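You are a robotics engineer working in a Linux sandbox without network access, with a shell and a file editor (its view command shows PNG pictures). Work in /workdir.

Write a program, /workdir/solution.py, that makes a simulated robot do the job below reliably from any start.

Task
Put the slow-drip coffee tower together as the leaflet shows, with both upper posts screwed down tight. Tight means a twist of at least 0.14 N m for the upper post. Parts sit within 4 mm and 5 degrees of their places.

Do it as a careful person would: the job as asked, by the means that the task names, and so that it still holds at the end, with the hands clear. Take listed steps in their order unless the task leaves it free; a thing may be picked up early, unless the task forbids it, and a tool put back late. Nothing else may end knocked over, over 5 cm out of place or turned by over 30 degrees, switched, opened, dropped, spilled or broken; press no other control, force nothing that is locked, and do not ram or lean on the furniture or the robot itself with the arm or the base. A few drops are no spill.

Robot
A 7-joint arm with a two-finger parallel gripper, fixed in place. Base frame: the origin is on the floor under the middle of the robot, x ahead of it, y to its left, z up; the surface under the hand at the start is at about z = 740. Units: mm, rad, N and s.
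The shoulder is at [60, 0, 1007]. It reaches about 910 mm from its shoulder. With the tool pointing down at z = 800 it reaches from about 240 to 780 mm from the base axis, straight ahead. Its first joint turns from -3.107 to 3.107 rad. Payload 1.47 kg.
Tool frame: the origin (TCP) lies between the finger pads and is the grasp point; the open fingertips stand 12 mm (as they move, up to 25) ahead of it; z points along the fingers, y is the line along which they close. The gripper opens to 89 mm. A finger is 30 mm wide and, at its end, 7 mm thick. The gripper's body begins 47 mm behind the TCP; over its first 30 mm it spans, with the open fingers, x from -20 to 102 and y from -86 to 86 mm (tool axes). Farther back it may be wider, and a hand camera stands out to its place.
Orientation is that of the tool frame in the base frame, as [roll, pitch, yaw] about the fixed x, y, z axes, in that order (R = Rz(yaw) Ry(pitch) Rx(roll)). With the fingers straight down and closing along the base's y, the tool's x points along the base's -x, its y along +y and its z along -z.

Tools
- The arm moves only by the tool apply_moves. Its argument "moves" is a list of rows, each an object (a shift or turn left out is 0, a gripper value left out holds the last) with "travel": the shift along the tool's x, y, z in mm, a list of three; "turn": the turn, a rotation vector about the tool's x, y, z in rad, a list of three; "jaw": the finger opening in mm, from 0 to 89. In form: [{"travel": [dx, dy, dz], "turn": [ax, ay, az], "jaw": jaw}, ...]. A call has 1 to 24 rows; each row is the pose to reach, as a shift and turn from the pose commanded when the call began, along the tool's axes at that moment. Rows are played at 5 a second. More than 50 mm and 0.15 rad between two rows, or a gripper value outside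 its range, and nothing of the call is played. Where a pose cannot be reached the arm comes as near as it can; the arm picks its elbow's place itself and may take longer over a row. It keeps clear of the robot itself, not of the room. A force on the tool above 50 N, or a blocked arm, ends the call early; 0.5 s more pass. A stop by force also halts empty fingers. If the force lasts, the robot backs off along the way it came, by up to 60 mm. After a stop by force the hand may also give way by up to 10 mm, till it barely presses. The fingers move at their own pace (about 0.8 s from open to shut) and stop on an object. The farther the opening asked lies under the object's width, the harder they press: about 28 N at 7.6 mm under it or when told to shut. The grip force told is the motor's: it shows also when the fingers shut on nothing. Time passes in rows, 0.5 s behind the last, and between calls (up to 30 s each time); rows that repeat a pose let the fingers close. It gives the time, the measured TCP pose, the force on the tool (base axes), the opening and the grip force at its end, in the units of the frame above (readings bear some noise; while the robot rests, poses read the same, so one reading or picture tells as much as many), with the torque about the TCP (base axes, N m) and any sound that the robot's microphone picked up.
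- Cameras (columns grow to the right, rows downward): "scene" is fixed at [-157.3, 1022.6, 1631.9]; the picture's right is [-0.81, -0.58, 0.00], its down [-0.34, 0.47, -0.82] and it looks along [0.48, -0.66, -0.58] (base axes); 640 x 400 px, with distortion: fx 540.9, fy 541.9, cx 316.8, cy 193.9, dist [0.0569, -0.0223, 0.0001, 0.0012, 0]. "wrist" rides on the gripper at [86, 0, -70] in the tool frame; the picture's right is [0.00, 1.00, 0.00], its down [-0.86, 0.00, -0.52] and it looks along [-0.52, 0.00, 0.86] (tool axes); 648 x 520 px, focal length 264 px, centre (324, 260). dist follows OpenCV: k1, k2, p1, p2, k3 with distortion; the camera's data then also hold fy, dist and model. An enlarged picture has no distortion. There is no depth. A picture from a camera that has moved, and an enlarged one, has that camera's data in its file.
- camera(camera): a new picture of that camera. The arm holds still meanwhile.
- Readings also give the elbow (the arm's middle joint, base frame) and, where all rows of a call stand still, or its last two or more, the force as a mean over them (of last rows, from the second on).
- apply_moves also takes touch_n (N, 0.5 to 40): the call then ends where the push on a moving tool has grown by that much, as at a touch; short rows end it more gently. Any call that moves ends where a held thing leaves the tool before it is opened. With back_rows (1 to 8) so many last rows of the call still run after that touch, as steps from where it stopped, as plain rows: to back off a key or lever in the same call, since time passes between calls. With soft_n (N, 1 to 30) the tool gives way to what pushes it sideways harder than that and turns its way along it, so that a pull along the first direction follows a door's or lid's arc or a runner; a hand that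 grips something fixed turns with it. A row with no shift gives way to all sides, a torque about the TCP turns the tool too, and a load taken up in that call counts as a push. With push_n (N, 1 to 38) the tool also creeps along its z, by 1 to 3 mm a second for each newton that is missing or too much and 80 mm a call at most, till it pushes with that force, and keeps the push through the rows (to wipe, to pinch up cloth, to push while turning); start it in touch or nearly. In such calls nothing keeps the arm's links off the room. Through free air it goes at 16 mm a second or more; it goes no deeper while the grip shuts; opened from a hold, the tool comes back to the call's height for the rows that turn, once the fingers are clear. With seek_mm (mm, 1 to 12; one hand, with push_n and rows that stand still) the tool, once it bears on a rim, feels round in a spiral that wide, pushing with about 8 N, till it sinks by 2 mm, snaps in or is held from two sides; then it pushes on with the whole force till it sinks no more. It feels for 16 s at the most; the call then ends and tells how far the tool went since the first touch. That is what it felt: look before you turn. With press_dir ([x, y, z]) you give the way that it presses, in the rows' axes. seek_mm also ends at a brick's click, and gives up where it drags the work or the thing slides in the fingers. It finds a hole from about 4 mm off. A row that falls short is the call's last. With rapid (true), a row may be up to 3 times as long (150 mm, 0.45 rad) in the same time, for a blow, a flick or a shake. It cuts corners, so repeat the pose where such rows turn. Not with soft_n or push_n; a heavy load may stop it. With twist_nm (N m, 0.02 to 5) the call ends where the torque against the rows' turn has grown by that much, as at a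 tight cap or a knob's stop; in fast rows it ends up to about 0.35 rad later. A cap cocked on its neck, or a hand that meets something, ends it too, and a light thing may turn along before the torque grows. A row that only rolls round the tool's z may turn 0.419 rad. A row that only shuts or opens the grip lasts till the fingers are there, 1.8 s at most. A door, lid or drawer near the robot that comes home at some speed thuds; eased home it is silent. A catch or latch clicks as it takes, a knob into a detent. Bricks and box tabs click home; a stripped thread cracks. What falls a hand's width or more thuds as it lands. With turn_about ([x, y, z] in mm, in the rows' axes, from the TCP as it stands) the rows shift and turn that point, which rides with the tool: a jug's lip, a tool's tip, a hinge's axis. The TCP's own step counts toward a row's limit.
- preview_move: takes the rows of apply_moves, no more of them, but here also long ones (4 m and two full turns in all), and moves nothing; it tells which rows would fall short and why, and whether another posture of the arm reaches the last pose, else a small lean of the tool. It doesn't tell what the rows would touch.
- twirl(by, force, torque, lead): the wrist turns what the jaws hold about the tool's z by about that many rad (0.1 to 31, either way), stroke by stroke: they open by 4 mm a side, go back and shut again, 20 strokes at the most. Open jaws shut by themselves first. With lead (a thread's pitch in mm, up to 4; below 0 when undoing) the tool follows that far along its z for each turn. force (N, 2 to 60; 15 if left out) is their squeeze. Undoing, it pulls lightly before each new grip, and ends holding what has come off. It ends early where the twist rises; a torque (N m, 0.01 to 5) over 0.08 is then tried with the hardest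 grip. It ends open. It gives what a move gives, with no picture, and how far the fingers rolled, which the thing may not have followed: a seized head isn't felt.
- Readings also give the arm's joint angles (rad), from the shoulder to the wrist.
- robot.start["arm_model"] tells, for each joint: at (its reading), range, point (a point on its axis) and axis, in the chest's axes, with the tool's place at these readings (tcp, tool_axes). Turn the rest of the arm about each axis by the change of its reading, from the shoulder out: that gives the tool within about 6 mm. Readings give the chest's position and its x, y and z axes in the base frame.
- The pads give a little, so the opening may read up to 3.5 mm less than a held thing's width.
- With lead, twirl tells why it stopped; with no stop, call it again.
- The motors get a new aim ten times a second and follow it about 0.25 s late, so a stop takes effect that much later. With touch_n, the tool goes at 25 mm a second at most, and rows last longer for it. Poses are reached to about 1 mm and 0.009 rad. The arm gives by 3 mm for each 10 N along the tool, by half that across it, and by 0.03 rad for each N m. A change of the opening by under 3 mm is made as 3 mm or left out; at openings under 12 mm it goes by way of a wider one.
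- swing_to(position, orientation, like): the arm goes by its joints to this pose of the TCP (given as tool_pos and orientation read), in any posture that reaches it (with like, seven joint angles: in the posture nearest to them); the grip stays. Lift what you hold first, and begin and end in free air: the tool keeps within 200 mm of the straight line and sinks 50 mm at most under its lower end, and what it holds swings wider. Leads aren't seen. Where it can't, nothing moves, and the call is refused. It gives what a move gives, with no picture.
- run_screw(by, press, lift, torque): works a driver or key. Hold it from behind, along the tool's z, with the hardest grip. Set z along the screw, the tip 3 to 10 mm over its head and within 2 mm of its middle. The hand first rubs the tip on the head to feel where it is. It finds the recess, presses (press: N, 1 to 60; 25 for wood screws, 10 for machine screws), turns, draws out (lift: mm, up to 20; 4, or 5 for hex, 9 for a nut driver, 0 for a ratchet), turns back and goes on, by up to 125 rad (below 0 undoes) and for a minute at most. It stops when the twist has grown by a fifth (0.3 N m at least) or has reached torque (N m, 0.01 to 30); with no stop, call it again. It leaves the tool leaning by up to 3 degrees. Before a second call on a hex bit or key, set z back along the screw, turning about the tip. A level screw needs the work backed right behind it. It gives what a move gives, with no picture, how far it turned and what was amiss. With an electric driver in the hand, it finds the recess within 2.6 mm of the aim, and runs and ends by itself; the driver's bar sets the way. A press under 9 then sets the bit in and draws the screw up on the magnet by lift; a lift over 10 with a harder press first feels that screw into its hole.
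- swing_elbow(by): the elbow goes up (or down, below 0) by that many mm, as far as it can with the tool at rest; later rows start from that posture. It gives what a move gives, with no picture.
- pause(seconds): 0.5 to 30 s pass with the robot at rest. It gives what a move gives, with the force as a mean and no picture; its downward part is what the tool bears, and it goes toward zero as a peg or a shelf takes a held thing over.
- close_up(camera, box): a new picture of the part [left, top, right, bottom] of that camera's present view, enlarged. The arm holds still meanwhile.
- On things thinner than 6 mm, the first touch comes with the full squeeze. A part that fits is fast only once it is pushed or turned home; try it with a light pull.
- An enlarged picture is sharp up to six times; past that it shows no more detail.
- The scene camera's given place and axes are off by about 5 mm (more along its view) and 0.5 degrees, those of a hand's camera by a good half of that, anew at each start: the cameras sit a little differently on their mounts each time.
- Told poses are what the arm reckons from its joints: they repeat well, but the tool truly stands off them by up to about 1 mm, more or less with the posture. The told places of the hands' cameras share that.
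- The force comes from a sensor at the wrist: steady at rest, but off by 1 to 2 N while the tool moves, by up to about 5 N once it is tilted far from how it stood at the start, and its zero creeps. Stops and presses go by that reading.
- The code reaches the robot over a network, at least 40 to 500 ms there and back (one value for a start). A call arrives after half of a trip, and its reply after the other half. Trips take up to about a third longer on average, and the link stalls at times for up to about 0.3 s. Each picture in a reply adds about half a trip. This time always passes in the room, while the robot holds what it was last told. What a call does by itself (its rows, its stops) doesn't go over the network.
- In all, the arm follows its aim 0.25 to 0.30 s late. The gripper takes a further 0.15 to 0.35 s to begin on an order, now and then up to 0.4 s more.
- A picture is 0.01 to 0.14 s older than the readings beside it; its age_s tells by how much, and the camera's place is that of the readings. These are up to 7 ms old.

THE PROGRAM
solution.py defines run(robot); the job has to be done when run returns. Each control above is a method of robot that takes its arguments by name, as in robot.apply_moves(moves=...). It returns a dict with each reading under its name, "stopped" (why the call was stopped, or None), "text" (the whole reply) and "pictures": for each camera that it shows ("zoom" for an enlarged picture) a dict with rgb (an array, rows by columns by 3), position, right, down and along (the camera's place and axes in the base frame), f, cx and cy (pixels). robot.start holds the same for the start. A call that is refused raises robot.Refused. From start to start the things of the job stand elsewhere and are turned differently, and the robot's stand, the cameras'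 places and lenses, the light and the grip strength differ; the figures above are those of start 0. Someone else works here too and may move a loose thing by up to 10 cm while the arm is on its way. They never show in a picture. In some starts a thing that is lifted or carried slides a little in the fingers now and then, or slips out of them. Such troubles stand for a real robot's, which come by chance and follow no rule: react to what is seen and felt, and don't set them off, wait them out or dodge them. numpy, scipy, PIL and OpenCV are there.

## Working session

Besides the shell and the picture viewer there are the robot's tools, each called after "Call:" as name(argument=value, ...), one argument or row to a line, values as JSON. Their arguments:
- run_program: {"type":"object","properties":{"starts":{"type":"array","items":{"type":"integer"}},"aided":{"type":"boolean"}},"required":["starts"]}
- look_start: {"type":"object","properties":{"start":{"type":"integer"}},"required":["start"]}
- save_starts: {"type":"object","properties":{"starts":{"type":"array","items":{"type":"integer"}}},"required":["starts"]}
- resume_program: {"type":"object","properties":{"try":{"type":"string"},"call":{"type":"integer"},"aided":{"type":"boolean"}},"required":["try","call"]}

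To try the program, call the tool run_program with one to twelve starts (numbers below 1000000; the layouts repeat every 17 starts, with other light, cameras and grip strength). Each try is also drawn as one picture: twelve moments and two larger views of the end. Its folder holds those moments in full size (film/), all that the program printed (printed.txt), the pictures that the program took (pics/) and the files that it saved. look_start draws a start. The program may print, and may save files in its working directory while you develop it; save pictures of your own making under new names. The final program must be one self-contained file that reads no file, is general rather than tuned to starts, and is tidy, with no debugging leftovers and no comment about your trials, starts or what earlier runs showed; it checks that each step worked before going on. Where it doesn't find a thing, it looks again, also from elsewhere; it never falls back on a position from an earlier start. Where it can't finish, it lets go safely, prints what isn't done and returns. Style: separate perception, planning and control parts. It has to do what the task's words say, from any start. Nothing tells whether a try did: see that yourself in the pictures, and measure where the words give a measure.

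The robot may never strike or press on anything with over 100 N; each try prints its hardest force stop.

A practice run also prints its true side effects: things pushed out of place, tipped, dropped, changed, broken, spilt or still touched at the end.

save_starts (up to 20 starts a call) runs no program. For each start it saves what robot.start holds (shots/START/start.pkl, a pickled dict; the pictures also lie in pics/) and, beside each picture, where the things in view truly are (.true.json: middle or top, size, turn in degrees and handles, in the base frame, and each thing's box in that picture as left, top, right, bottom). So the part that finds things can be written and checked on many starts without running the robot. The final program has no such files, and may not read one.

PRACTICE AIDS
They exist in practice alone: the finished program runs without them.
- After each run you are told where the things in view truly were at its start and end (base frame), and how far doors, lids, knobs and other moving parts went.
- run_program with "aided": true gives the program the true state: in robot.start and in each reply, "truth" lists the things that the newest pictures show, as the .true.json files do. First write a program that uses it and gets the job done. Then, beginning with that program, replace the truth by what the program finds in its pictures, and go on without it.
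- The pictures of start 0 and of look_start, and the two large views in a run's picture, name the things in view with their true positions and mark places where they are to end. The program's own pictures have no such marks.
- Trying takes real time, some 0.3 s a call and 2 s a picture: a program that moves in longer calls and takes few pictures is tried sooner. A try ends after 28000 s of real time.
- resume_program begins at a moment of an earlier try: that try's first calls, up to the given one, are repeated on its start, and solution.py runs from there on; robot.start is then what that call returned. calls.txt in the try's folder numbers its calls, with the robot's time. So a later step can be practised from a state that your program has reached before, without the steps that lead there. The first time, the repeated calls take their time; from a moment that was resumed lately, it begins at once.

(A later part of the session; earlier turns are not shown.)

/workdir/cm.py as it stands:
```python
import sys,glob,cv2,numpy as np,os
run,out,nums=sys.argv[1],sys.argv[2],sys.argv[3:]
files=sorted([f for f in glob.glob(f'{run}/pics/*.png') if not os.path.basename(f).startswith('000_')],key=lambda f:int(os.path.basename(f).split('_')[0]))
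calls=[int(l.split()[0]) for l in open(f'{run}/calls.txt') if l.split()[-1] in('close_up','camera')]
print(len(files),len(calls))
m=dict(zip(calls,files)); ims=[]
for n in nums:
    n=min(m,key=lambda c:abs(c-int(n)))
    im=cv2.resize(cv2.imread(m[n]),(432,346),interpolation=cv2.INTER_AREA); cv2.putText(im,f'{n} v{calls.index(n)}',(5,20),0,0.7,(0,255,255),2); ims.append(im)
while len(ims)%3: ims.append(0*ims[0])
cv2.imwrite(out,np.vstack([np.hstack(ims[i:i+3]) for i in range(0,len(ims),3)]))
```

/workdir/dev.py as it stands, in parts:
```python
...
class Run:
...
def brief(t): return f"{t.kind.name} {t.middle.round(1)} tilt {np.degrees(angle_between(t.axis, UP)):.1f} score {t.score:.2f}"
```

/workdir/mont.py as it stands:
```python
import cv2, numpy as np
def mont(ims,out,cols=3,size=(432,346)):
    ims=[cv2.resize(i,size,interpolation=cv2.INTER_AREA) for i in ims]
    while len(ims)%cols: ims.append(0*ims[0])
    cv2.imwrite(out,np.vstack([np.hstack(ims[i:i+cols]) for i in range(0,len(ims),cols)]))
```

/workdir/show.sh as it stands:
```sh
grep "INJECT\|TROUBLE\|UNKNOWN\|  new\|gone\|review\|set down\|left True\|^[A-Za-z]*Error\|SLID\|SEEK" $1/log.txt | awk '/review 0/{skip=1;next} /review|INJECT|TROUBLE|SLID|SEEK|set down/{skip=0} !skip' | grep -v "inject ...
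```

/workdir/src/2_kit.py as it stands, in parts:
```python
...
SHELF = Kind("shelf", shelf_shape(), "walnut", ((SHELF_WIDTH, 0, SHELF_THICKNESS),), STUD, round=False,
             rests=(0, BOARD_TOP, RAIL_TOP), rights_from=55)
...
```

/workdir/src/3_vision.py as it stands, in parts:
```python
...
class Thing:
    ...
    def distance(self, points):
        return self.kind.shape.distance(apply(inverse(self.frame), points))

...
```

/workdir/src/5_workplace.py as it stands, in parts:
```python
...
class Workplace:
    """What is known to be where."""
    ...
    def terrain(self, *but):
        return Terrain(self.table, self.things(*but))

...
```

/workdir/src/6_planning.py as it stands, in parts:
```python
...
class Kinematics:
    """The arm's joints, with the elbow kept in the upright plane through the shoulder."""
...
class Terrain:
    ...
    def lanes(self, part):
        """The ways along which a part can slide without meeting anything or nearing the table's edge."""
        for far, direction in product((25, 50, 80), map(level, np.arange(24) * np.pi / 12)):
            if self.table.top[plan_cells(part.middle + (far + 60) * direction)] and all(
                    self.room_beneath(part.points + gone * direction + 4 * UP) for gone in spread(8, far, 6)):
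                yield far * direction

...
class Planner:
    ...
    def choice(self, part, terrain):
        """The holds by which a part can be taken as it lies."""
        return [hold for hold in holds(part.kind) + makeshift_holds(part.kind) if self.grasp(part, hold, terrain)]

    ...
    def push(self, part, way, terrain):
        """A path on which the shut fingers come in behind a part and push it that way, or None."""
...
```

```bash
cd /workdir; bash show.sh runs/030_start251 | head -40; grep -n "spreader" runs/030_start251/log.txt | head -30 | cut -c1-200
```

```text
[329] TROUBLE a funnel is not where it was [493.9 139.4 808.9] 68.7
[350] new funnel [470. 207.1 759.1] tilt 0.0 score 0.77
[479] SEEK straight 10.0 8.9 8.8
[485] SEEK 10.0 to [-1.39 0.83 0.66] 50.0
[1103] INJECT shelf 178.0
[1142] left True spreader 45.0 there 0.12 d [ 0.26 -0.83 0.72] [-0. 0. 0.] score 0.13
[1142] left True spreader -45.0 there 0.13 d [ 0.14 -0.57 -0.71] [ 0. 0. -0.] score 0.14
[1142] review 4 views 125-133 missing ['spreader', 'finial']
[1142] new spreader [371.9 732.3 759.3] tilt 59.7 score 0.47
[1142] new shelf [385.6 467.4 922.1] tilt 0.0 score 0.00
[1142] gone finial [615.4 205.8 762.7] tilt 0.0 score 0.67
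[1142] gone spreader [419.9 437. 886.1] tilt 0.0 score 0.00
[1142] gone spreader [350.5 495.8 886.1] tilt 0.0 score 0.00
[1142] UNKNOWN drip spreader [352.0, 497.0, 886.0] 79.0 0
[1142] UNKNOWN drip spreader [421.0, 438.0, 886.0] -19.0 0
[1187] verify [134, 135, 136, 137] spreader [371.9 732.3 759.3] tilt 59.7 score 0.47 -> gone
[1263] review 5 views 138-149 missing ['spreader']
[1263] new finial [615.7 206.2 761.8] tilt 2.5 score 0.69
[1263] UNKNOWN drip spreader [352.0, 497.0, 886.0] 79.0 0
[1263] UNKNOWN drip spreader [421.0, 438.0, 886.0] -19.0 0
[1311] review 6 views 150-154 missing ['spreader']
[1311] UNKNOWN drip spreader [352.0, 497.0, 886.0] 79.0 0
[1311] UNKNOWN drip valve [178.0, 553.0, 769.0] -45.0 0
[1311] UNKNOWN water globe [228.0, 603.0, 790.0] -45.0 0
[1311] UNKNOWN drip spreader [421.0, 438.0, 886.0] -19.0 0
[1483] new spreader [165.5 954.2 756.7] tilt 151.3 score 0.38
[1483] new spreader [891.9 495.8 754. ] tilt 13.8 score 0.33
[1483] UNKNOWN drip spreader [352.0, 497.0, 886.0] 79.0 0
[1483] UNKNOWN drip spreader [421.0, 438.0, 886.0] -19.0 0
[1526] verify [187, 188, 189, 190] spreader [165.5 954.2 756.7] tilt 151.3 score 0.38 -> gone
[1575] verify [191, 192, 193, 194] spreader [891.9 495.8 754. ] tilt 13.8 score 0.33 -> gone
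[1651] new spreader [367. 79.9 749.1] tilt 57.7 score 0.31
[1651] new spreader [-19.6 463.8 752.8] tilt 107.3 score 0.30
[1651] UNKNOWN drip spreader [352.0, 497.0, 886.0] 79.0 0
[1651] UNKNOWN drip spreader [421.0, 438.0, 886.0] -19.0 0
[1697] verify [207, 208, 209, 210] spreader [367. 79.9 749.1] tilt 57.7 score 0.31 -> gone
[1745] verify [211, 212, 213, 214] spreader [-19.6 463.8 752.8] tilt 107.3 score 0.30 -> gone
[1745] TROUBLE no spreader is to be found [-29.7 486.8 901.6] 0.0
[1828] review 10 views 215-226 missing ['spreader']
[1828] UNKNOWN drip spreader [352.0, 497.0, 886.0] 79.0 0
20:[120 46 c68]     new spreader [  7.4 700.2 758.1] tilt 31.5 score 0.61
21:[120 46 c68]     new spreader [553.3  79.3 762. ] tilt 0.4 score 0.61
28:[204 63 c100]     verify [28, 29, 30, 31] spreader [  7.4 700.2 758.1] tilt 31.5 score 0.61 -> 0.62
138:[938 134 c397] STEP spreader -45.0
139:[938 143 c397]   take spreader [553.4  79.  762.6] tilt 0.0 score 0.61 costs 1.9 0.5 1.8 foot [-0.    0.   41.42] ax [ 0.  0. -1.]
140:[960 144 c406]     measure spreader [105, 106] d [-0.53 -0.06  0.69] [ 0. -0. -0.] score 0.84
148:[990 145 c426] STEP spreader 45.0
149:[990 152 c426]   take spreader [  6.4 699.3 758.7] tilt 31.5 score 0.62 costs 3.8 0.9 2.0 foot [-28.05   0.    32.42] ax [ 0.87  0.   -0.5 ]
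150:[1012 153 c437]     measure spreader [112, 113] d [ 0.98 -0.39  0.35] [ 0.5  0.7 -0.1] score 0.82
152:[1017 153 c440]     inward spreader 84 (134, array([ 19., -46.,   0.]))
169:[1142 162 c524]     left True spreader 45.0 there 0.12 d [ 0.26 -0.83  0.72] [-0.  0.  0.] score 0.13
170:[1142 163 c524]     left True spreader -45.0 there 0.13 d [ 0.14 -0.57 -0.71] [ 0.  0. -0.] score 0.14
171:[1142 212 c524] review 4 views 125-133 base [385.56 467.39 740.14] mount [ 1.11 -1.42 -3.77] missing ['spreader', 'finial']
172:[1142 212 c524]     new spreader [371.9 732.3 759.3] tilt 59.7 score 0.47
175:[1142 212 c524]     gone spreader [419.9 437.  886.1] tilt 0.0 score 0.00
176:[1142 212 c524]     gone spreader [350.5 495.8 886.1] tilt 0.0 score 0.00
177:[1142 212 c524]     UNKNOWN drip spreader [352.0, 497.0, 886.0] 79.0 0
178:[1142 212 c524]     UNKNOWN drip spreader [421.0, 438.0, 886.0] -19.0 0
179:[1187 239 c536]     verify [134, 135, 136, 137] spreader [371.9 732.3 759.3] tilt 59.7 score 0.47 -> gone
180:[1263 280 c569] review 5 views 138-149 base [386.54 467.39 740.14] mount [ 1.11 -1.42 -3.77] missing ['spreader']
182:[1263 280 c569]     UNKNOWN drip spreader [352.0, 497.0, 886.0] 79.0 0
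183:[1263 280 c569]     UNKNOWN drip spreader [421.0, 438.0, 886.0] -19.0 0
184:[1311 555 c583] review 6 views 150-154 base [384.52 468.1  740.14] mount [ 1.11 -1.42 -3.77] missing ['spreader']
185:[1311 555 c583]     UNKNOWN drip spreader [352.0, 497.0, 886.0] 79.0 0
188:[1311 555 c583]     UNKNOWN drip spreader [421.0, 438.0, 886.0] -19.0 0
193:[1483 608 c681]     new spreader [165.5 954.2 756.7] tilt 151.3 score 0.38
194:[1483 608 c681]     new spreader [891.9 495.8 754. ] tilt 13.8 score 0.33
195:[1483 608 c681]     UNKNOWN drip spreader [352.0, 497.0, 886.0] 79.0 0
196:[1483 608 c681]     UNKNOWN drip spreader [421.0, 438.0, 886.0] -19.0 0
197:[1526 653 c692]     verify [187, 188, 189, 190] spreader [165.5 954.2 756.7] tilt 151.3 score 0.38 -> gone
```

```bash
cd /workdir; awk '/INJECT/{p=1} p' runs/030_start255/log.txt | cut -c1-200 | head -30; ls runs/030_start255
```

```text
[1194 130 c452]   INJECT shelf 178.0
[1194 130 c452] TROUBLE injected slipped [ 529.5   75.3 1003.6] 0.0
[1241 158 c478] review 2 views 112-120 base [521.42  74.7  740.14] mount [ 0.99 -0.33  0.17] missing []
[1241 158 c478]     new shelf [559.8  19.8 753.3] tilt 10.9 score 0.75
[1241 158 c478] STEP shelf 0
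[1241 193 c478]   take globe [501.9 -98.5 766.1] tilt 85.6 score 0.66 costs 3.7 2.5 2.7 foot [-25.88   0.    24.65] ax [ 0.97  0.   -0.26]
[1288 197 c484]     measure globe [121, 122] d [-0.09  0.31  1.18] [ -9.3 -12.9   1.2] score 0.84
[1297 197 c487] TROUBLE the fingers met something beside a globe [494.3 -92.2 840.1] 68.4
[1326 201 c501] review 4 views 123-126 base [520.76  75.33 740.14] mount [ 0.99 -0.33  0.17] missing []
[1326 201 c501] STEP shelf 0
[1326 203 c501] TROUBLE no shelf can be reached [ 462.6 -239.   987.4] 68.4
[1394 211 c530] review 6 views 127-138 base [520.79  75.52 740.14] mount [ 0.99 -0.33  0.17] missing []
[1394 211 c530] STEP shelf 0
[1394 213 c530] TROUBLE no shelf can be reached [ 308.4  470.6 1050.1] 68.4
[1476 222 c564] review 8 views 139-150 base [520.78  75.45 740.14] mount [ 0.99 -0.33  0.17] missing []
[1476 222 c564] STEP shelf 0
[1476 224 c564] TROUBLE no shelf can be reached [ 308.3  470.2 1050.3] 68.4
[1558 233 c598] review 10 views 151-162 base [520.7   75.49 740.14] mount [ 0.99 -0.33  0.17] missing []
[1558 233 c598] STEP shelf 0
[1558 235 c598] TROUBLE no shelf can be reached [ 308.8  470.4 1050.3] 68.4
[1558 235 c598] Traceback (most recent call last):
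  File "solution.py", line 2353, in assemble
    self.fit(step)
    ~~~~~~~~^^^^^^
  File "solution.py", line 2391, in <lambda>
    setattr(cls, name, lambda *a, **k: f(orig, *a, **k))
                                       ~^^^^^^^^^^^^^^^
  File "solution.py", line 2469, in _
    log("STEP", step.kind.name, step.along); return orig(self, step)
                                                    ~~~~^^^^^^^^^^^^
before0.pkl
before10.pkl
before2.pkl
before4.pkl
before6.pkl
before8.pkl
calls.txt
end.pkl
film
film.png
log.txt
pics
printed.txt
solution.py
survey.pkl
trouble10.pkl
trouble12.pkl
trouble2.pkl
trouble4.pkl
trouble6.pkl
trouble8.pkl
```

```bash
cd /workdir; python3 cm.py runs/030_start255 tmp/m.png 470 477 481 484 492 500
```

```text
163 163
```

View /workdir/tmp/m.png

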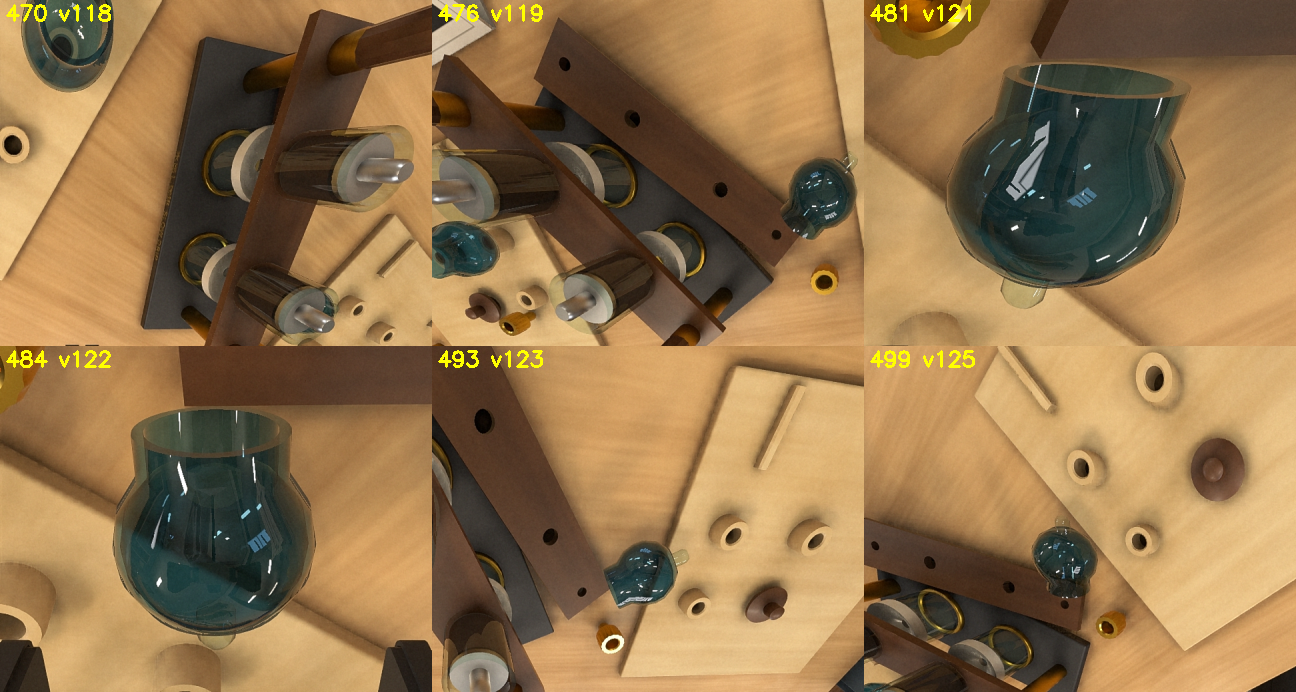

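```bash
cd /workdir; cat > tmp/t.py <<'E'
from dev import *
for name in ('trouble4','trouble6'):
    r=Run('030_start255',name); w=Workplace(); w.table=r.table; w.base=r.base; w.boards=r.boards; w.loose=r.loose
    for st,t in zip(w.steps,r.placed): w.placed[st]=t
    k=Kinematics(r.start); p=Planner(k)
    sh=[t for t in w.loose if t.kind is SHELF][0]; print(brief(sh), sh.frame[:3,2], sh.frame[:3,0], w.base.frame[:3,0])
    gaps={o:o.distance(sh.probes).min() for o in w.loose if o is not sh}; nb=[o for o in gaps if gaps[o]<90]; print([(brief(o),round(gaps[o])) for o in nb])
    t=time.time(); print(len(p.choice(sh,w.terrain(sh,*nb))), len(p.choice(sh,w.terrain(sh))), time.time()-t)
    T=w.terrain(sh); L=list(T.lanes(sh)); print(len(L), [(l.round(), p.push(sh,l,T) is not None) for l in L])
E
PYTHONPATH=. python3 tmp/t.py
```

```text
Traceback (most recent call last):
  File "/workdir/tmp/t.py", line 1, in <module>
    from dev import *
  File "/workdir/dev.py", line 3, in <module>
    for _f in sorted(glob.glob('/workdir/src/[0-9]_*.py')): exec(compile(open(_f).read(),_f,'exec'))
                                                            ~~~~^^^^^^^^^^^^^^^^^^^^^^^^^^^^^^^^^^^^
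  File "/workdir/src/1_geometry.py", line 12, in <module>
    import cv2
ModuleNotFoundError: No module named 'cv2'
```

```bash
cd /workdir; grep -n "review\|INJECT" runs/030_start248/log.txt | sed -n 8,16p | cut -c1-150; for s in 253; do bash show.sh runs/030_start$s; done
```

```text
342:[1633 388 c687] review 7 views 157-165 base [456.72 415.15 739.74] mount [-0.75 -3.04 -3.49] missing []
358:[1703 424 c703] review 8 views 166-169 base [456.86 415.24 739.74] mount [-0.75 -3.04 -3.49] missing []
374:[1767 448 c720] review 9 views 170-173 base [456.82 415.59 739.74] mount [-0.75 -3.04 -3.49] missing []
395:[1844 483 c742] review 10 views 174-177 base [456.56 415.3  739.74] mount [-0.75 -3.04 -3.49] missing []
482:[2006 514 c818]   INJECT valve 170.0
504:[2053 564 c847] review 12 views 198-206 base [456.75 415.21 739.74] mount [-0.75 -3.04 -3.49] missing []
575:[2246 675 c919] review 13 views 218-221 base [456.75 415.21 739.74] mount [-0.75 -3.04 -3.49] missing []
608:[2323 694 c951] review 15 views 228-231 base [456.75 415.21 739.74] mount [-0.75 -3.04 -3.49] missing []
673:[2442 707 c1011] review 17 views 238-241 base [456.75 415.21 739.74] mount [-0.75 -3.04 -3.49] missing []
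[396] INJECT funnel 50.0
[433] new funnel [383.5 378.8 799.1] tilt 0.0 score 0.00
[538] set down [649.76 422.33 762.14] [-0.58 0.81 0. ]
[1320] INJECT shelf 178.0
[1366] new shelf [497. 279. 770.1] tilt 60.9 score 0.47
[1418] verify [143, 144, 145, 146] shelf [497. 279. 770.1] tilt 60.9 score 0.47 -> gone
[1418] new shelf [420.4 561.5 918.2] tilt 87.5 score 0.52
[1463] verify [147, 148, 149, 150] shelf [420.4 561.5 918.2] tilt 87.5 score 0.52 -> gone
[1463] new shelf [612.4 618.1 793. ] tilt 56.2 score 0.42
[1509] verify [151, 152, 153, 154] shelf [612.4 618.1 793. ] tilt 56.2 score 0.42 -> gone
[1509] new shelf [405.6 636.7 857.5] tilt 55.4 score 0.45
[1556] verify [155, 156, 157, 158] shelf [405.6 636.7 857.5] tilt 55.4 score 0.45 -> gone
[1556] new shelf [482.2 248.6 781.2] tilt 89.0 score 0.42
[1606] verify [159, 160, 161, 162] shelf [482.2 248.6 781.2] tilt 89.0 score 0.42 -> gone
[1606] new shelf [428.9 552.2 942.9] tilt 87.5 score 0.49
[1651] verify [163, 164, 165, 166] shelf [428.9 552.2 942.9] tilt 87.5 score 0.49 -> gone
[1651] new shelf [503. 285.2 770.3] tilt 60.8 score 0.46
[1700] verify [167, 168, 169, 170] shelf [503. 285.2 770.3] tilt 60.8 score 0.46 -> gone
[1700] new shelf [424.1 556.5 945.5] tilt 87.4 score 0.45
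[1745] verify [171, 172, 173, 174] shelf [424.1 556.5 945.5] tilt 87.4 score 0.45 -> gone
[1745] new shelf [378.4 429.1 832.3] tilt 50.2 score 0.41
[1793] verify [175, 176, 177, 178] shelf [378.4 429.1 832.3] tilt 50.2 score 0.41 -> gone
[1793] new shelf [468.7 262.8 785.5] tilt 61.0 score 0.44
[1840] verify [179, 180, 181, 182] shelf [468.7 262.8 785.5] tilt 61.0 score 0.44 -> gone
[1840] new shelf [ 557.5 -103.4 760.4] tilt 3.0 score 0.41
[1883] TROUBLE a shelf is not where it was [ 558.4 -101. 807. ] 61.6
[1913] review 7 views 185-188 missing ['shelf']
[1983] new shelf [-36.3 748. 744.1] tilt 0.0 score 0.44
[2037] verify [201, 202, 203, 204] shelf [-36.3 748. 744.1] tilt 0.0 score 0.44 -> gone
[2037] new shelf [ 69.3 853.4 744.2] tilt 0.0 score 0.46
[2092] verify [205, 206, 207, 208] shelf [ 69.3 853.4 744.2] tilt 0.0 score 0.46 -> gone
[2092] new shelf [ 57.3 843.7 741.4] tilt 0.4 score 0.40
[2141] verify [209, 210, 211, 212] shelf [ 57.3 843.7 741.4] tilt 0.4 score 0.40 -> gone
[2141] new shelf [-32.8 468.2 749.8] tilt 17.1 score 0.40
[2185] verify [213, 214, 215, 216] shelf [-32.8 468.2 749.8] tilt 17.1 score 0.40 -> gone
[2185] new shelf [-80.4 680.8 777.2] tilt 34.1 score 0.41
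[2232] verify [217, 218, 219] shelf [-80.4 680.8 777.2] tilt 34.1 score 0.41 -> gone
[2232] new shelf [ 62.2 846.6 744.1] tilt 0.0 score 0.47
[2283] verify [220, 221, 222, 223] shelf [ 62.2 846.6 744.1] tilt 0.0 score 0.47 -> gone
[2331] new shelf [392.2 424. 938.1] tilt 24.7 score 0.85
```

```bash
cd /workdir; PYTHONPATH=.:$PYTHONPATH python3 tmp/t.py | cut -c1-900
```

```text
shelf [559.8  19.8 753.3] tilt 10.9 score 0.75 [ 0.09 -0.17  0.98] [0.79 0.61 0.03] [0.89 0.46 0.  ]
[('globe [501.8 -98.2 767.3] tilt 100.8 score 0.66', 29), ('valve [428.3 -83.5 757.3] tilt 0.0 score 0.76', 27)]
0 0 3.921830415725708
0 []
shelf [559.4  19.7 753.5] tilt 10.9 score 0.79 [ 0.08 -0.17  0.98] [0.79 0.61 0.04] [0.89 0.45 0.  ]
[('globe [502.  -98.4 767.2] tilt 100.7 score 0.69', 32), ('valve [428.2 -83.2 757.2] tilt 0.0 score 0.76', 36)]
0 0 0.8787171840667725
0 []
```

```bash
cd /workdir; grep -n "review\|INJECT" runs/030_start253/log.txt | cut -c1-60 | tail -9; python3 - <<'E'
import sys; sys.path.insert(0,'.')
from dev import *
r=Run('030_start253')
ims=[cv2.resize(cv2.imread(r.files[n]),(432,346),interpolation=cv2.INTER_AREA) for n in range(134,143)]
cv2.imwrite('tmp/m.png',np.vstack([np.hstack(ims[i:i+3]) for i in range(0,9,3)]))
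E
```

```text
60:[396 92 c194]   INJECT funnel 50.0
63:[433 98 c214] review 2 views 48-56 base [395.25 422.75 74
83:[581 127 c279] review 3 views 67-70 base [395.25 422.75 7
171:[1320 189 c556]   INJECT shelf 178.0
173:[1366 261 c582] review 5 views 134-142 base [395.15 422.
199:[1913 1011 c710] review 7 views 185-188 base [395.15 422
200:[1983 1090 c741] review 8 views 189-200 base [395.12 422
213:[2331 1590 c829] review 9 views 224-228 base [395.29 422
321:[2850 1656 c1084] review 10 views 292-296 base [395.11 4
```

View /workdir/tmp/m.png

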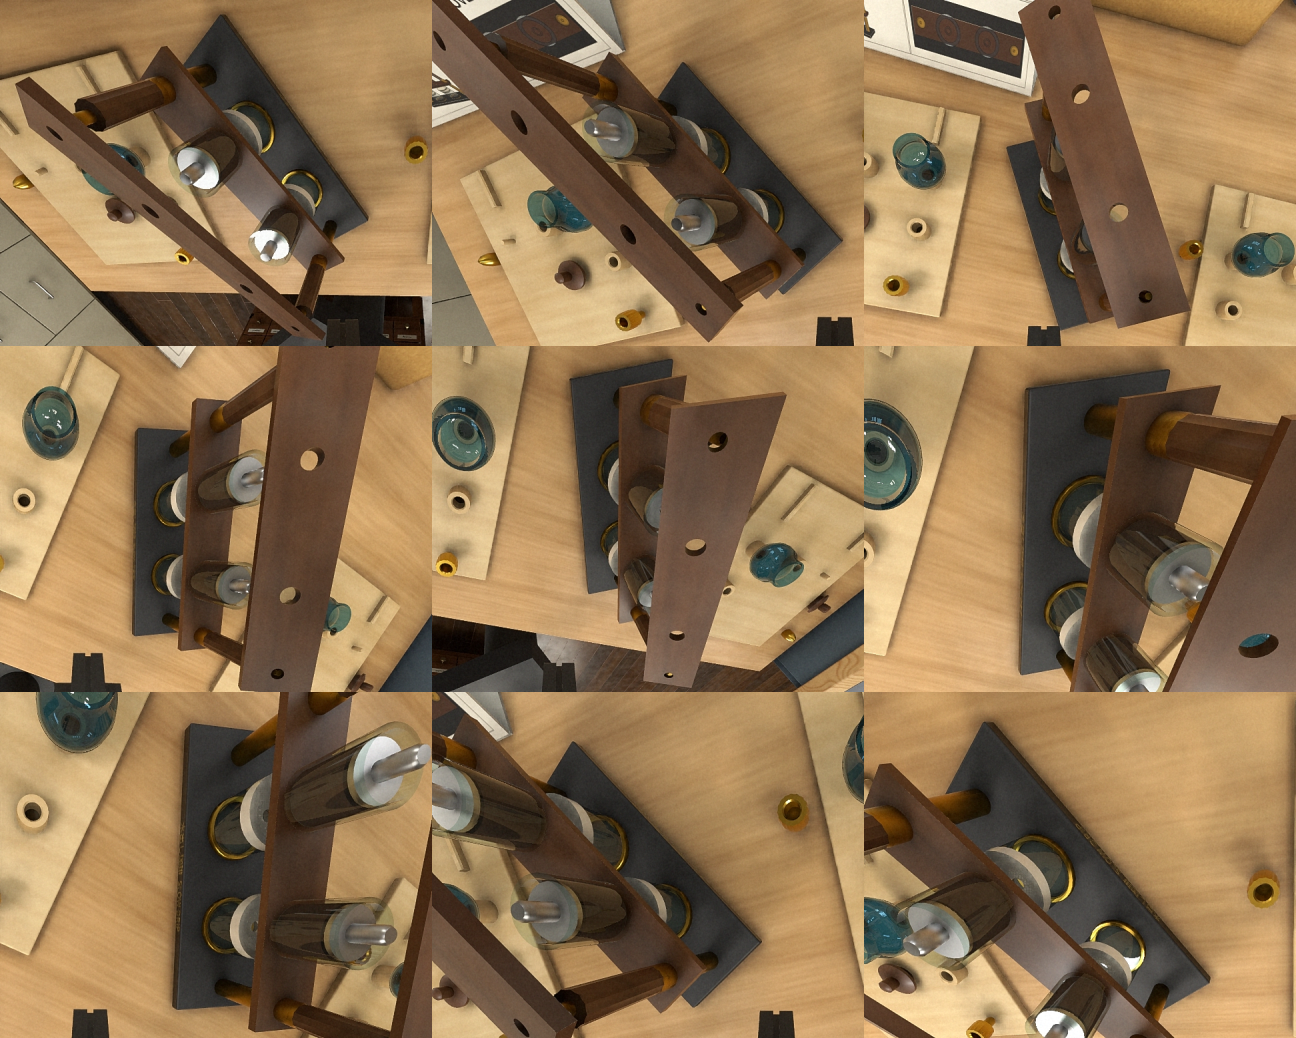

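```bash
cd /workdir; cat src/3_vision.py | sed -n 1,300p
```

```text
# ======================================================================================
# Perception: pictures, and fitting shapes to them
# ======================================================================================

GLIMPSED, FOUND, PLAINLY_FOUND, BEYOND_DOUBT = 0.28, 0.40, 0.55, 0.62   # scores of a fit
OPPONENTS = np.float32([[0, 1.5, 0], [1, -1.5, -1], [0, 0, 1]]) / 2    # light to brightness, redness, blueness
COLOURS = {                                                             # the ranges of those three, beside the table's
    "wood": [(-0.55, 0.5), (-0.17, 0.2), (-0.15, 0.1)], "glass": [(-0.5, 0.5), (-0.3, 0.2), (-0.15, 0.12)],
    "white": [(0.05, 2), (-0.45, -0.1), (0.13, 0.45)], "steel": [(-0.6, 2), (-0.45, -0.08), (0.14, 0.45)],
    "slate": [(-2, -0.45), (-0.42, -0.1), (0.18, 0.45)], "grounds": [(-1.5, -0.35), (-0.15, 0.08), (0.06, 0.26)],
    "walnut": [(-1.5, -0.3), (0.03, 0.33), (-0.08, 0.2)], "teal": [(-2, 0.3), (-2, -0.33), (0, 0.6)],
    "brass": [(-2, 2), (-0.4, 0.7), (-2, -0.2)]}


@dataclass(eq=False)
class Thing:
    """Something that has been found, with how well the pictures bore it out."""

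    kind: Kind
    frame: np.ndarray
    score: float = 0.0

    @property
    def middle(self):
        return apply(self.frame, self.kind.shape.middle)

    @property
    def axis(self):
        return self.frame[:3, 2]

    @property
    def footing(self):
        """The spot under the middle, as high as the lowest point."""
        return np.r_[self.middle[:2], self.points[:, 2].min()]

    @property
    def is_faint(self):
        return self.score < (PLAINLY_FOUND if self.axis[2] > 0.99 else BEYOND_DOUBT)

    @property
    def points(self):
        return apply(self.frame, self.kind.shape.points)

    @property
    def probes(self):
        """A few points on the upper half."""
        points = self.points[::len(self.kind.shape.points) // 80]
        return points[points[:, 2] >= np.median(points[:, 2])]

    @property
    def pieces(self):
        return [apply(self.frame, piece[::3]) for piece in self.kind.shape.pieces]

    def turned(self, turn):
        """The thing turned about its middle."""
        return Thing(self.kind, pose(self.middle, turn) @ shifted(self.frame, -self.middle))

    def distance(self, points):
        return self.kind.shape.distance(apply(inverse(self.frame), points))

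    def off_by(self, other):
        """How far any point is from its place on the same thing in another pose."""
        return np.linalg.norm(self.points - other.points, axis=1).max()

    def looms_over(self, spot, reach):
        """Whether the thing is within reach of a spot, or of a slanting line of sight to it."""
        rises = np.array([0, 120, 240])
        return (self.distance(spot + rises[:, None] * UP) < reach + 0.3 * rises).any()

    def hides(self, points, eye, glass_too=False):
        local, eye = apply(inverse(self.frame), points), apply(inverse(self.frame), eye)
        shape, hidden = self.kind.shape, np.zeros(len(points), bool)
        rays, offsets = unit(eye - local), shape.middle - local
        passing = (np.linalg.norm(np.cross(offsets, rays), axis=1) < shape.radius) & (
            (offsets * rays).sum(1) > -shape.radius)
        if passing.any():
            hidden[passing] = shape.hides(local[passing], eye, glass_too)
        return hidden


def ranked(things):
    return sorted(things, key=lambda thing: -thing.score)


def best_of(things, favourite=None, by=0.0):
    """The thing with the best score; a favourite has to be beaten by so much."""
    return max(things, key=lambda thing: thing.score + by * (thing is favourite))


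def camera_pose(picture):
    left, _, right = np.linalg.svd(np.c_[picture["right"], picture["down"], picture["along"]])
    return pose(picture["position"], left @ right)


def sample(image, pixels):
    pixels = pixels.astype(np.float32)
    return cv2.remap(image, pixels[..., 0], pixels[..., 1], cv2.INTER_LINEAR, borderMode=cv2.BORDER_REPLICATE)


class Sight:
    """Where things fall in a picture of the hand camera, and which of them show."""

    def __init__(self, frame, focal, centre, size, tool, opening):
        self.focal, self.centre, self.size, self.tool, self.opening = focal, centre, size, tool, opening
        self.stand_at(frame)

    def stand_at(self, frame):
        self.frame, self.eye = frame, frame[:3, 3]
        self.unmasked = np.ones(self.size[::-1], np.uint8)
        for block in finger_blocks(self.opening) + body_blocks(self.opening)[:2]:
            self.paint_out(self.unmasked, apply(self.tool, lattice(*zip(block.low - 0.8, block.high + 0.8))))

    def paint_out(self, image, points):
        cv2.fillConvexPoly(image, cv2.convexHull(self.project(points).astype(np.int32)), 0)

    def mask(self, thing):
        for piece in thing.pieces:
            self.paint_out(self.unmasked, thing.middle + 1.05 * (piece - thing.middle))

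    def depth(self, points):
        return (points - self.eye) @ self.frame[:3, 2]

    def project(self, points):
        local = (points - self.eye) @ self.frame[:3, :3]
        return self.centre + self.focal * local[..., :2] / np.maximum(local[..., 2:], 5)

    def cells(self, pixels):
        """Row and column indices, kept inside the picture."""
        whole = np.clip(pixels + 0.5, 0, self.size - 1).astype(int)
        return whole[..., 1], whole[..., 0]

    def shows(self, points, others=()):
        pixels = self.project(points)
        shown = ((pixels > 4) & (pixels < self.size - 5)).all(-1) & (self.unmasked[self.cells(pixels)] > 0)
        for other in others:
            shown[shown] = ~other.hides(points[shown], self.eye)
        return shown

    def outline(self, thing, count, others=()):
        """About so many points on the thing's edges that should show: points, tangents and weights."""
        shape = thing.kind.shape
        step = max(8 * shape.radius / count, 2.5 * self.depth(thing.middle) / self.focal)
        points, tangents, weights = shape.edges(apply(inverse(thing.frame), self.eye), step)
        points, tangents = apply(thing.frame, points), tangents @ thing.frame[:3, :3].T
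        shown = self.shows(points, others)
        return points[shown], tangents[shown], weights[shown]


class View(Sight):
    """A picture from the hand camera; scale is its pixels per mm at the spot that it was aimed at."""

    def __init__(self, picture, mount, correction, opening, aim):
        self.told, self.aim, self.tints = camera_pose(picture), aim, {}
        self.light = cv2.GaussianBlur((picture["rgb"].astype(np.float32) + 20) ** 2, (0, 0), 0.8)
        super().__init__(self.told @ correction, picture["f"], np.array([picture["cx"], picture["cy"]]) - 0.5,
                         np.array(self.light.shape[1::-1]), self.told @ inverse(mount), opening)
        self.scale = self.focal / self.depth(aim)

    @cached_property
    def tones(self):
        return np.log(self.light) @ OPPONENTS

    def tint(self, colour, table_tone):
        """How much each pixel looks like that colour, from 0 to 1; glass is greener than the wood round it."""
        if colour not in self.tints:
            tones, (low, high) = self.tones - table_tone, np.float32(COLOURS[colour]).T
            tint = np.clip(np.minimum(tones - low, high - tones) / np.float32([0.2, 0.06, 0.06]) + 0.5, 0, 1).min(2)
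            if colour == "glass":
                round_about = cv2.GaussianBlur(tones[..., 1] * tint, (0, 0), 30 * self.scale)
                round_about /= cv2.GaussianBlur(tint, (0, 0), 30 * self.scale) + 1e-3
                tint *= np.clip((round_about - tones[..., 1]) / 0.06, 0, 1)
            self.tints = {colour: tint * self.unmasked}
        return self.tints[colour]

    @cached_property
    def grain(self):
        """The direction of the edges near each pixel as a complex number of twice its angle, up to 1 in size."""
        slope = (cv2.Sobel(self.tones, -1, 1, 0) + 1j * cv2.Sobel(self.tones, -1, 0, 1)) / 8
        moments = np.dstack([(slope ** 2).sum(2).real, (slope ** 2).sum(2).imag, (np.abs(slope) ** 2).sum(2)])
        along, across, energy = cv2.split(cv2.GaussianBlur(moments, (0, 0), max(1.0, 0.9 * self.scale)))
        return -(along + 1j * across) / (energy + 0.0004 / max(1.0, self.scale)) * self.unmasked

    def offsets(self, points, tangents, reach):
        """Seeks an edge within reach of each point: the way across, how far off in mm, and how sure that is."""
        if not len(points):
            return np.zeros((0, 3)), np.zeros(0), np.zeros(0)
        across, pixels = unit(np.cross(tangents, points - self.eye)), self.project(points)
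        along = unit(self.project(points + 0.1 * tangents) - pixels)
        normal = along[:, ::-1] * [1, -1]
        scale = ((self.project(points + 0.1 * across) - pixels) * normal).sum(1) / 0.1
        span = max(reach * np.median(np.abs(scale)), 2.0)
        steps = np.arange(-np.ceil(span) - 2, np.ceil(span) + 2.1, 0.5)
        line = pixels[:, None] + steps[:, None] * normal[:, None]
        light = sum(sample(self.light, line + beside * along[:, None]) for beside in (-2, 0, 2))
        tones = light / light.mean(1, keepdims=True) @ OPPONENTS
        slope, steps = np.linalg.norm(tones[:, 4:] - tones[:, :-4], axis=2), steps[3:-3]
        before, here, after = slope[:, :-2], slope[:, 1:-1], slope[:, 2:]
        sure = here ** 2 / (here ** 2 + 0.04 ** 2) * ((here > before) & (here >= after))
        best = np.arange(len(points)), (sure * here ** 0.25 * np.exp(-2 * (steps / span) ** 2)).argmax(1)
        between = (before - after)[best] / np.minimum((before - 2 * here + after)[best], -1e-9)
        return across, (steps[best[1]] + 0.25 * np.clip(between, -1, 1)) / scale, sure[best]


def robust_step(slopes, offsets, weights, reach, stiffness, strain):
    """The change that best explains the offsets, against springs of the given stiffness and present strain."""
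    change = np.zeros(len(strain))
    for _ in range(4):
        trust = weights / (1 + (3 * (offsets - slopes @ change) / reach) ** 2)
        change = np.linalg.solve((slopes.T * trust) @ slopes + stiffness,
                                 (slopes.T * trust) @ offsets - stiffness @ strain)
    return change


def leeway(shift=(20, 20, 20), turn=(0.5, 0.5, 0.5), axes=np.eye(3)):
    """The stiffness that holds a fit to its first guess, from how far it may shift and turn along these axes."""
    both = np.kron(np.eye(2), axes)
    return both @ np.diag(np.r_[shift, turn] ** -2.0) @ both.T


FREE = leeway()
STANDING = leeway(turn=(1e-4, 1e-4, 0.5))
LEVEL = leeway((4, 4, 1), (1e-4, 1e-4, 0.02))
RESTING = leeway((20, 20, 0.2), (1e-4, 1e-4, 0.5))
NEARLY_FIXED = leeway((1.5, 1.5, 1.5), (1e-4, 1e-4, 1e-4))
FIXED = leeway((0.3, 0.3, 0.3), (1e-4, 1e-4, 1e-4))


def refine(guess, views, stiffness=FREE, others=(), reaches=(3, 2, 1.5, 1)):
    """Moves a thing until its edges lie on those in the pictures; its score is the share of them that then do."""
    thing = Thing(guess.kind, guess.frame)
    for reach in reaches:
        rows = []
        for view in views:
            points, tangents, weights = view.outline(thing, 120 if thing.kind.round else 200, others)
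            across, offsets, sure = view.offsets(points, tangents, reach)
            blur = max(0.35, 0.7 * view.depth(thing.middle) / view.focal)
            rows.append((np.c_[across, np.cross(points - thing.middle, across)], offsets, sure, weights,
                         np.full(len(points), blur)))
        slopes, offsets, sure, weights, blur = map(np.concatenate, zip(*rows))
        strain = np.r_[thing.middle - guess.middle, turn_of(thing.frame @ inverse(guess.frame))]
        change = robust_step(slopes, offsets, 0.1 * sure * weights / blur ** 2, reach, stiffness, strain)
        thing.frame = shifted(thing.turned(rotation(change[3:])).frame, change[:3])
        close = np.exp(-0.5 * ((offsets - slopes @ change) / blur) ** 2)
        thing.score = float((weights * sure * close).sum() / (weights.sum() + 10))
    return thing


def sweep(guess, views, shifts, others=(), tints=None):
    """Tries a thing at all these shifts and gives the best; tints are the views' maps of its colour."""
    total, weight = np.zeros(len(shifts)), 5.0
    inside = guess.points[::max(1, len(guess.kind.shape.points) // 30)]
    for index, view in enumerate(views):
        points, tangents, weights = view.outline(guess, 40, others)
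        pixels = view.project(points)
        direction = unit(view.project(points + 0.1 * tangents) - pixels) @ [1, -1j]
        moves = (view.project(guess.middle + shifts) - view.project(guess.middle))[:, None]
        total += (view.grain[view.cells(pixels + moves)] @ (weights * direction ** 2).astype(np.complex64)).real
        if tints:
            total += 0.5 * weights.sum() * tints[index][view.cells(view.project(inside) + moves)].mean(1)
        weight += weights.sum()
    return Thing(guess.kind, shifted(guess.frame, shifts[total.argmax()]), total.max() / weight)


def is_between_pads(thing, view):
    x, y, z = apply(inverse(view.tool), thing.points).T
    gripped = y[(np.abs(x) < 16) & (z < fingertip(view.opening) + 1)]
    return len(gripped) > 0 and np.ptp(gripped) > view.opening - 3


def refit_in_hand(guesses, view):
    """Where a held thing is now: at one of these guesses, unless the picture shows that it has slid or turned.

    The farther it would have gone, the more plainly the picture has to show that.
    """
    axes, grip = view.tool[:3, :3], view.tool[:3, 3] + fingertip(view.opening) / 2 * view.tool[:3, 2]
    ray = unit(view.aim - view.eye)
    sight_axes = np.c_[np.cross(axes[:, 1], ray), axes[:, 1], ray]
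    snug = leeway((0.7, 0.5, 0.05), (0.005, 0.02, 0.005), sight_axes)
    easy = leeway((2, 0.7, 0.05), (0.02, 0.04, 0.02), sight_axes)
    loose = leeway((5, 0.5, 5), (0.005, 0.2, 0.005), axes)
    shifts = lattice(spread(-18, 18, 1.2), [0], spread(-2, 2, 2)) @ axes.T
    fits = [refine(guess, [view], stiffness, (), reaches)
            for guess, stiffness, reaches in product(guesses, (snug, easy), ((3, 2, 1, 0.7), (1, 0.7)))]
    held = best_of(fits, fits[0], 0.05)
    merits = {held: held.score}
    for pitches in (0.12 * np.r_[-4:5], 0.12 * np.r_[-13:-4, 5:14]):
        frames = (pose(grip + slide * axes[:, 2], rotation(pitch * axes[:, 1])) @ shifted(held.frame, -grip)
                  for pitch, slide in product(pitches, np.arange(-10, 26, 5)))
        swept = ranked(sweep(Thing(held.kind, frame), [view], shifts) for frame in frames)
        for guess in [held] + [guess for guess in swept if is_between_pads(guess, view)][:3]:
            slid = refine(guess, [view], loose, (), (3, 2, 1.5, 1, 0.7))
            merits[slid] = slid.score * is_between_pads(slid, view) - min(0.09 + 0.007 * slid.off_by(held), 0.3)
        best = max(merits, key=merits.get)
        if best.score > FOUND:
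            break
    return best
```

```bash
cd /workdir; sed -n 60,160p src/2_kit.py; python3 - <<'E'
import sys; sys.path.insert(0,'.')
from dev import *
r=Run('030_start248')
ims=[cv2.resize(cv2.imread(r.files[n]),(432,346),interpolation=cv2.INTER_AREA) for n in range(198,207)]
cv2.imwrite('tmp/m.png',np.vstack([np.hstack(ims[i:i+3]) for i in range(0,9,3)]))
E
```

```text
def board_shape(hand):
    """A parts board with its rails, holders and peg; its frame lies on the table under the middle of its shelf."""
    holder = [(6.5, BOARD_TOP), (12, BOARD_TOP), (12, HOLDER_TOP), (6.5, HOLDER_TOP)]
    peg = [(0, BOARD_TOP), (3.7, BOARD_TOP), (3.7, PEG_TOP), (0, PEG_TOP)]
    return Shape(Block((-130, -249.5, 0), (130, 30.5, BOARD_TOP)),
                 *(Block((x - 4, -28, BOARD_TOP), (x + 4, 28, RAIL_TOP)) for x in (-80, 80)),
                 *(Lathe(holder, (hand * x, y, 0)) for x, y in HOLDERS), Lathe(peg, (hand * PEG[0], PEG[1], 0)))


BASE = Kind("base", Shape(*base_solids()), "slate", round=False, rests=(0,))
STAND = Kind("stand", Shape(*in_pairs(post_profile(9.8, LOWER_SHELF_TOP, LOWER_SHELF_TOP + UPPER_POST), POST_PITCH),
                            Block((-125, -25, LOWER_POST), (125, 25, LOWER_SHELF_TOP)), *base_solids()),
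             "slate", round=False, rests=(0,))
BOARDS = {Kind("board", board_shape(hand), "wood", round=False, rests=(0,)): hand for hand in (-1, 1)}
SHELF = Kind("shelf", shelf_shape(), "walnut", ((SHELF_WIDTH, 0, SHELF_THICKNESS),), STUD, round=False,
             rests=(0, BOARD_TOP, RAIL_TOP), rights_from=55)
POST = Kind("post", lathe(*post_profile(9.8, 0, UPPER_POST)), "walnut", ((20, 40, UPPER_POST),), 13)
SERVER = Kind("server", lathe((0, 0), (22, 0), (22, 6.5), (27, 11), (27, 45), (24, 45), (24, 11), (0, 11), clear=True),
              "glass", ((54, 11, 45),), 6, rights_from=35)
FUNNEL = Kind("funnel", lathe((5, 0), (21, 0), (23, 2.5), (23, 7), (28, 7), (28, 18), (5, 4)),
              "white", ((56, 7, 18),), 7, rights_from=70)
SPREADER = Kind("spreader", lathe((0, 0), (16.8, 0), (17.8, 1.5), (17.8, 5), (6, 5), (6, 24.6), (4.6, 26), (0, 26)),
                "steel", ((12, 5, 25), (35.6, 1.5, 5)), 12, rights_from=50)
FINIAL = Kind("finial", lathe((5.6, 0), (10, 0), (10, 12.3), (7.3, 19.6), (2, 25), (0, 25), (0, 14), (4.6, 14),
                              (4.6, 1.5)), "brass", ((20, 0, 12.5),), 13, rights_from=30)
LID = Kind("lid", lathe((0, 0), (13.8, 0), (16, 3), (16, 7), (21, 7), (21, 10), (13, 13), (6, 13), (7.5, 16), (7.5, 26),
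                        (5.5, 28), (0, 28)), "walnut", ((15, 16, 26), (42, 7, 10)), 7, rights_from=65)
CYLINDER = spouted("cylinder", Shape(
    Lathe([(0, 0), (4, 0), (6, 3), (6, 16), (22, 16), (22, 68), (19, 68), (19, 19), (0, 19)], clear=True),
    Lathe([(0, 19), (18.8, 19), (18.8, 55.6), (0, 55.6)]), step=2.0), "grounds", ((44, 16, 68),), 16)
VALVE = spouted("valve", lathe((0, 0), (4, 0), (5.8, 3), (5.8, 16), (11.85, 16), (11.85, 34), (7.8, 34), (6.55, 32.6),
                               (6.5, 21), (0, 21)), "brass", ((24.6, 18, 34),), 16)
GLOBE = spouted("globe", lathe((0, 0), (4, 0), (6, 3), (6, 12), (12, 12), (21, 19), (26.4, 28), (28, 38), (25.6, 48),
                               (20, 56), (20, 68), (17, 68), (17, 55), (24, 38), (10, 15), (0, 15)),
                "teal", ((40, 56, 68), (56, 30, 44)), 12)
PARTS = (SHELF, POST, GLOBE, FUNNEL, LID, CYLINDER, SERVER, SPREADER, VALVE, FINIAL)    # the plainest to see first


@dataclass(frozen=True, eq=False)
class Step:
    """One part of the leaflet: where its foot goes in the base's frame, and the step whose part bears it."""

    kind: Kind
    along: float
    height: float
    support: "Step" = None


def leaflet():
    """The steps in the leaflet's order."""
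    def pair(kind, pitch, height, supports=(None, None)):
        return [Step(kind, side * pitch, height, support) for side, support in zip((-1, 1), supports)]

    servers = pair(SERVER, BREWER_PITCH, PLATE)
    funnels = pair(FUNNEL, BREWER_PITCH, PLATE + 45 - FUNNEL.entry, servers)
    lower_shelf = [Step(SHELF, 0, LOWER_POST)]
    posts = pair(POST, POST_PITCH, LOWER_SHELF_TOP)
    cylinders = pair(CYLINDER, BREWER_PITCH, LOWER_SHELF_TOP - CYLINDER.entry, 2 * lower_shelf)
    spreaders = pair(SPREADER, BREWER_PITCH, cylinders[0].height + 56, cylinders)
    upper_shelf = [Step(SHELF, 0, LOWER_SHELF_TOP + UPPER_POST)]
    valves = pair(VALVE, BREWER_PITCH, UPPER_SHELF_TOP - VALVE.entry, 2 * upper_shelf)
    finials = pair(FINIAL, POST_PITCH, UPPER_SHELF_TOP, posts)
    globes = pair(GLOBE, BREWER_PITCH, valves[0].height + 34 - GLOBE.entry, valves)
    lids = pair(LID, BREWER_PITCH, globes[0].height + 68 - LID.entry, globes)
    return (servers + funnels + lower_shelf + posts + cylinders + spreaders
            + upper_shelf + valves + finials + globes + lids)


WIDEST_OPENING = 89.0


def fingertip(opening):
    """How far the fingertips stand ahead of the TCP: each finger swings on a 55 mm link."""
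    return np.sqrt(55.0 ** 2 - (opening / 2 - 9) ** 2) - 30


def finger_blocks(opening):
    """Plate, backing and knuckle of both fingers, in the tool frame."""
    layers = [(15, 0, 7, -40, 0), (8, 7, 14, -42, -8.3), (13, 2, 26, -62, -38)]
    tip, blocks = fingertip(opening), []
    for side, (half, inner, outer, back, front) in product((-1, 1), layers):
        near, far = sorted(side * (opening / 2 + y) for y in (inner, outer))
        blocks.append(Block((-half, near, tip + back), (half, far, tip + front)))
    return blocks


def body_blocks(opening):
    """Linkage, palm, housing, camera with its strut, connector and wrist, in the tool frame."""
    links = 58 + 29 * opening / WIDEST_OPENING
    return [Block((-14, -links, -95), (14, links, -42)), Block((-24, -46, -75), (24, 46, -46)),
            Block((-41, -54, -140), (41, 54, -62)), Block((68, -17, -100), (108, 17, -54)),
            Block((30, -17, -135), (95, 17, -82)), Block((-62, -22, -115), (-35, 22, -76)),
            Block((-50, -50, -215), (50, 50, -135))]


@cache
def hand_points(*openings):
    """Points on the hand, with its fingers at each of these openings."""
    return np.vstack([block.surface(3.0) for opening in openings for block in finger_blocks(opening)]
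                     + [block.surface(8.0) for block in body_blocks(max(openings))])
```

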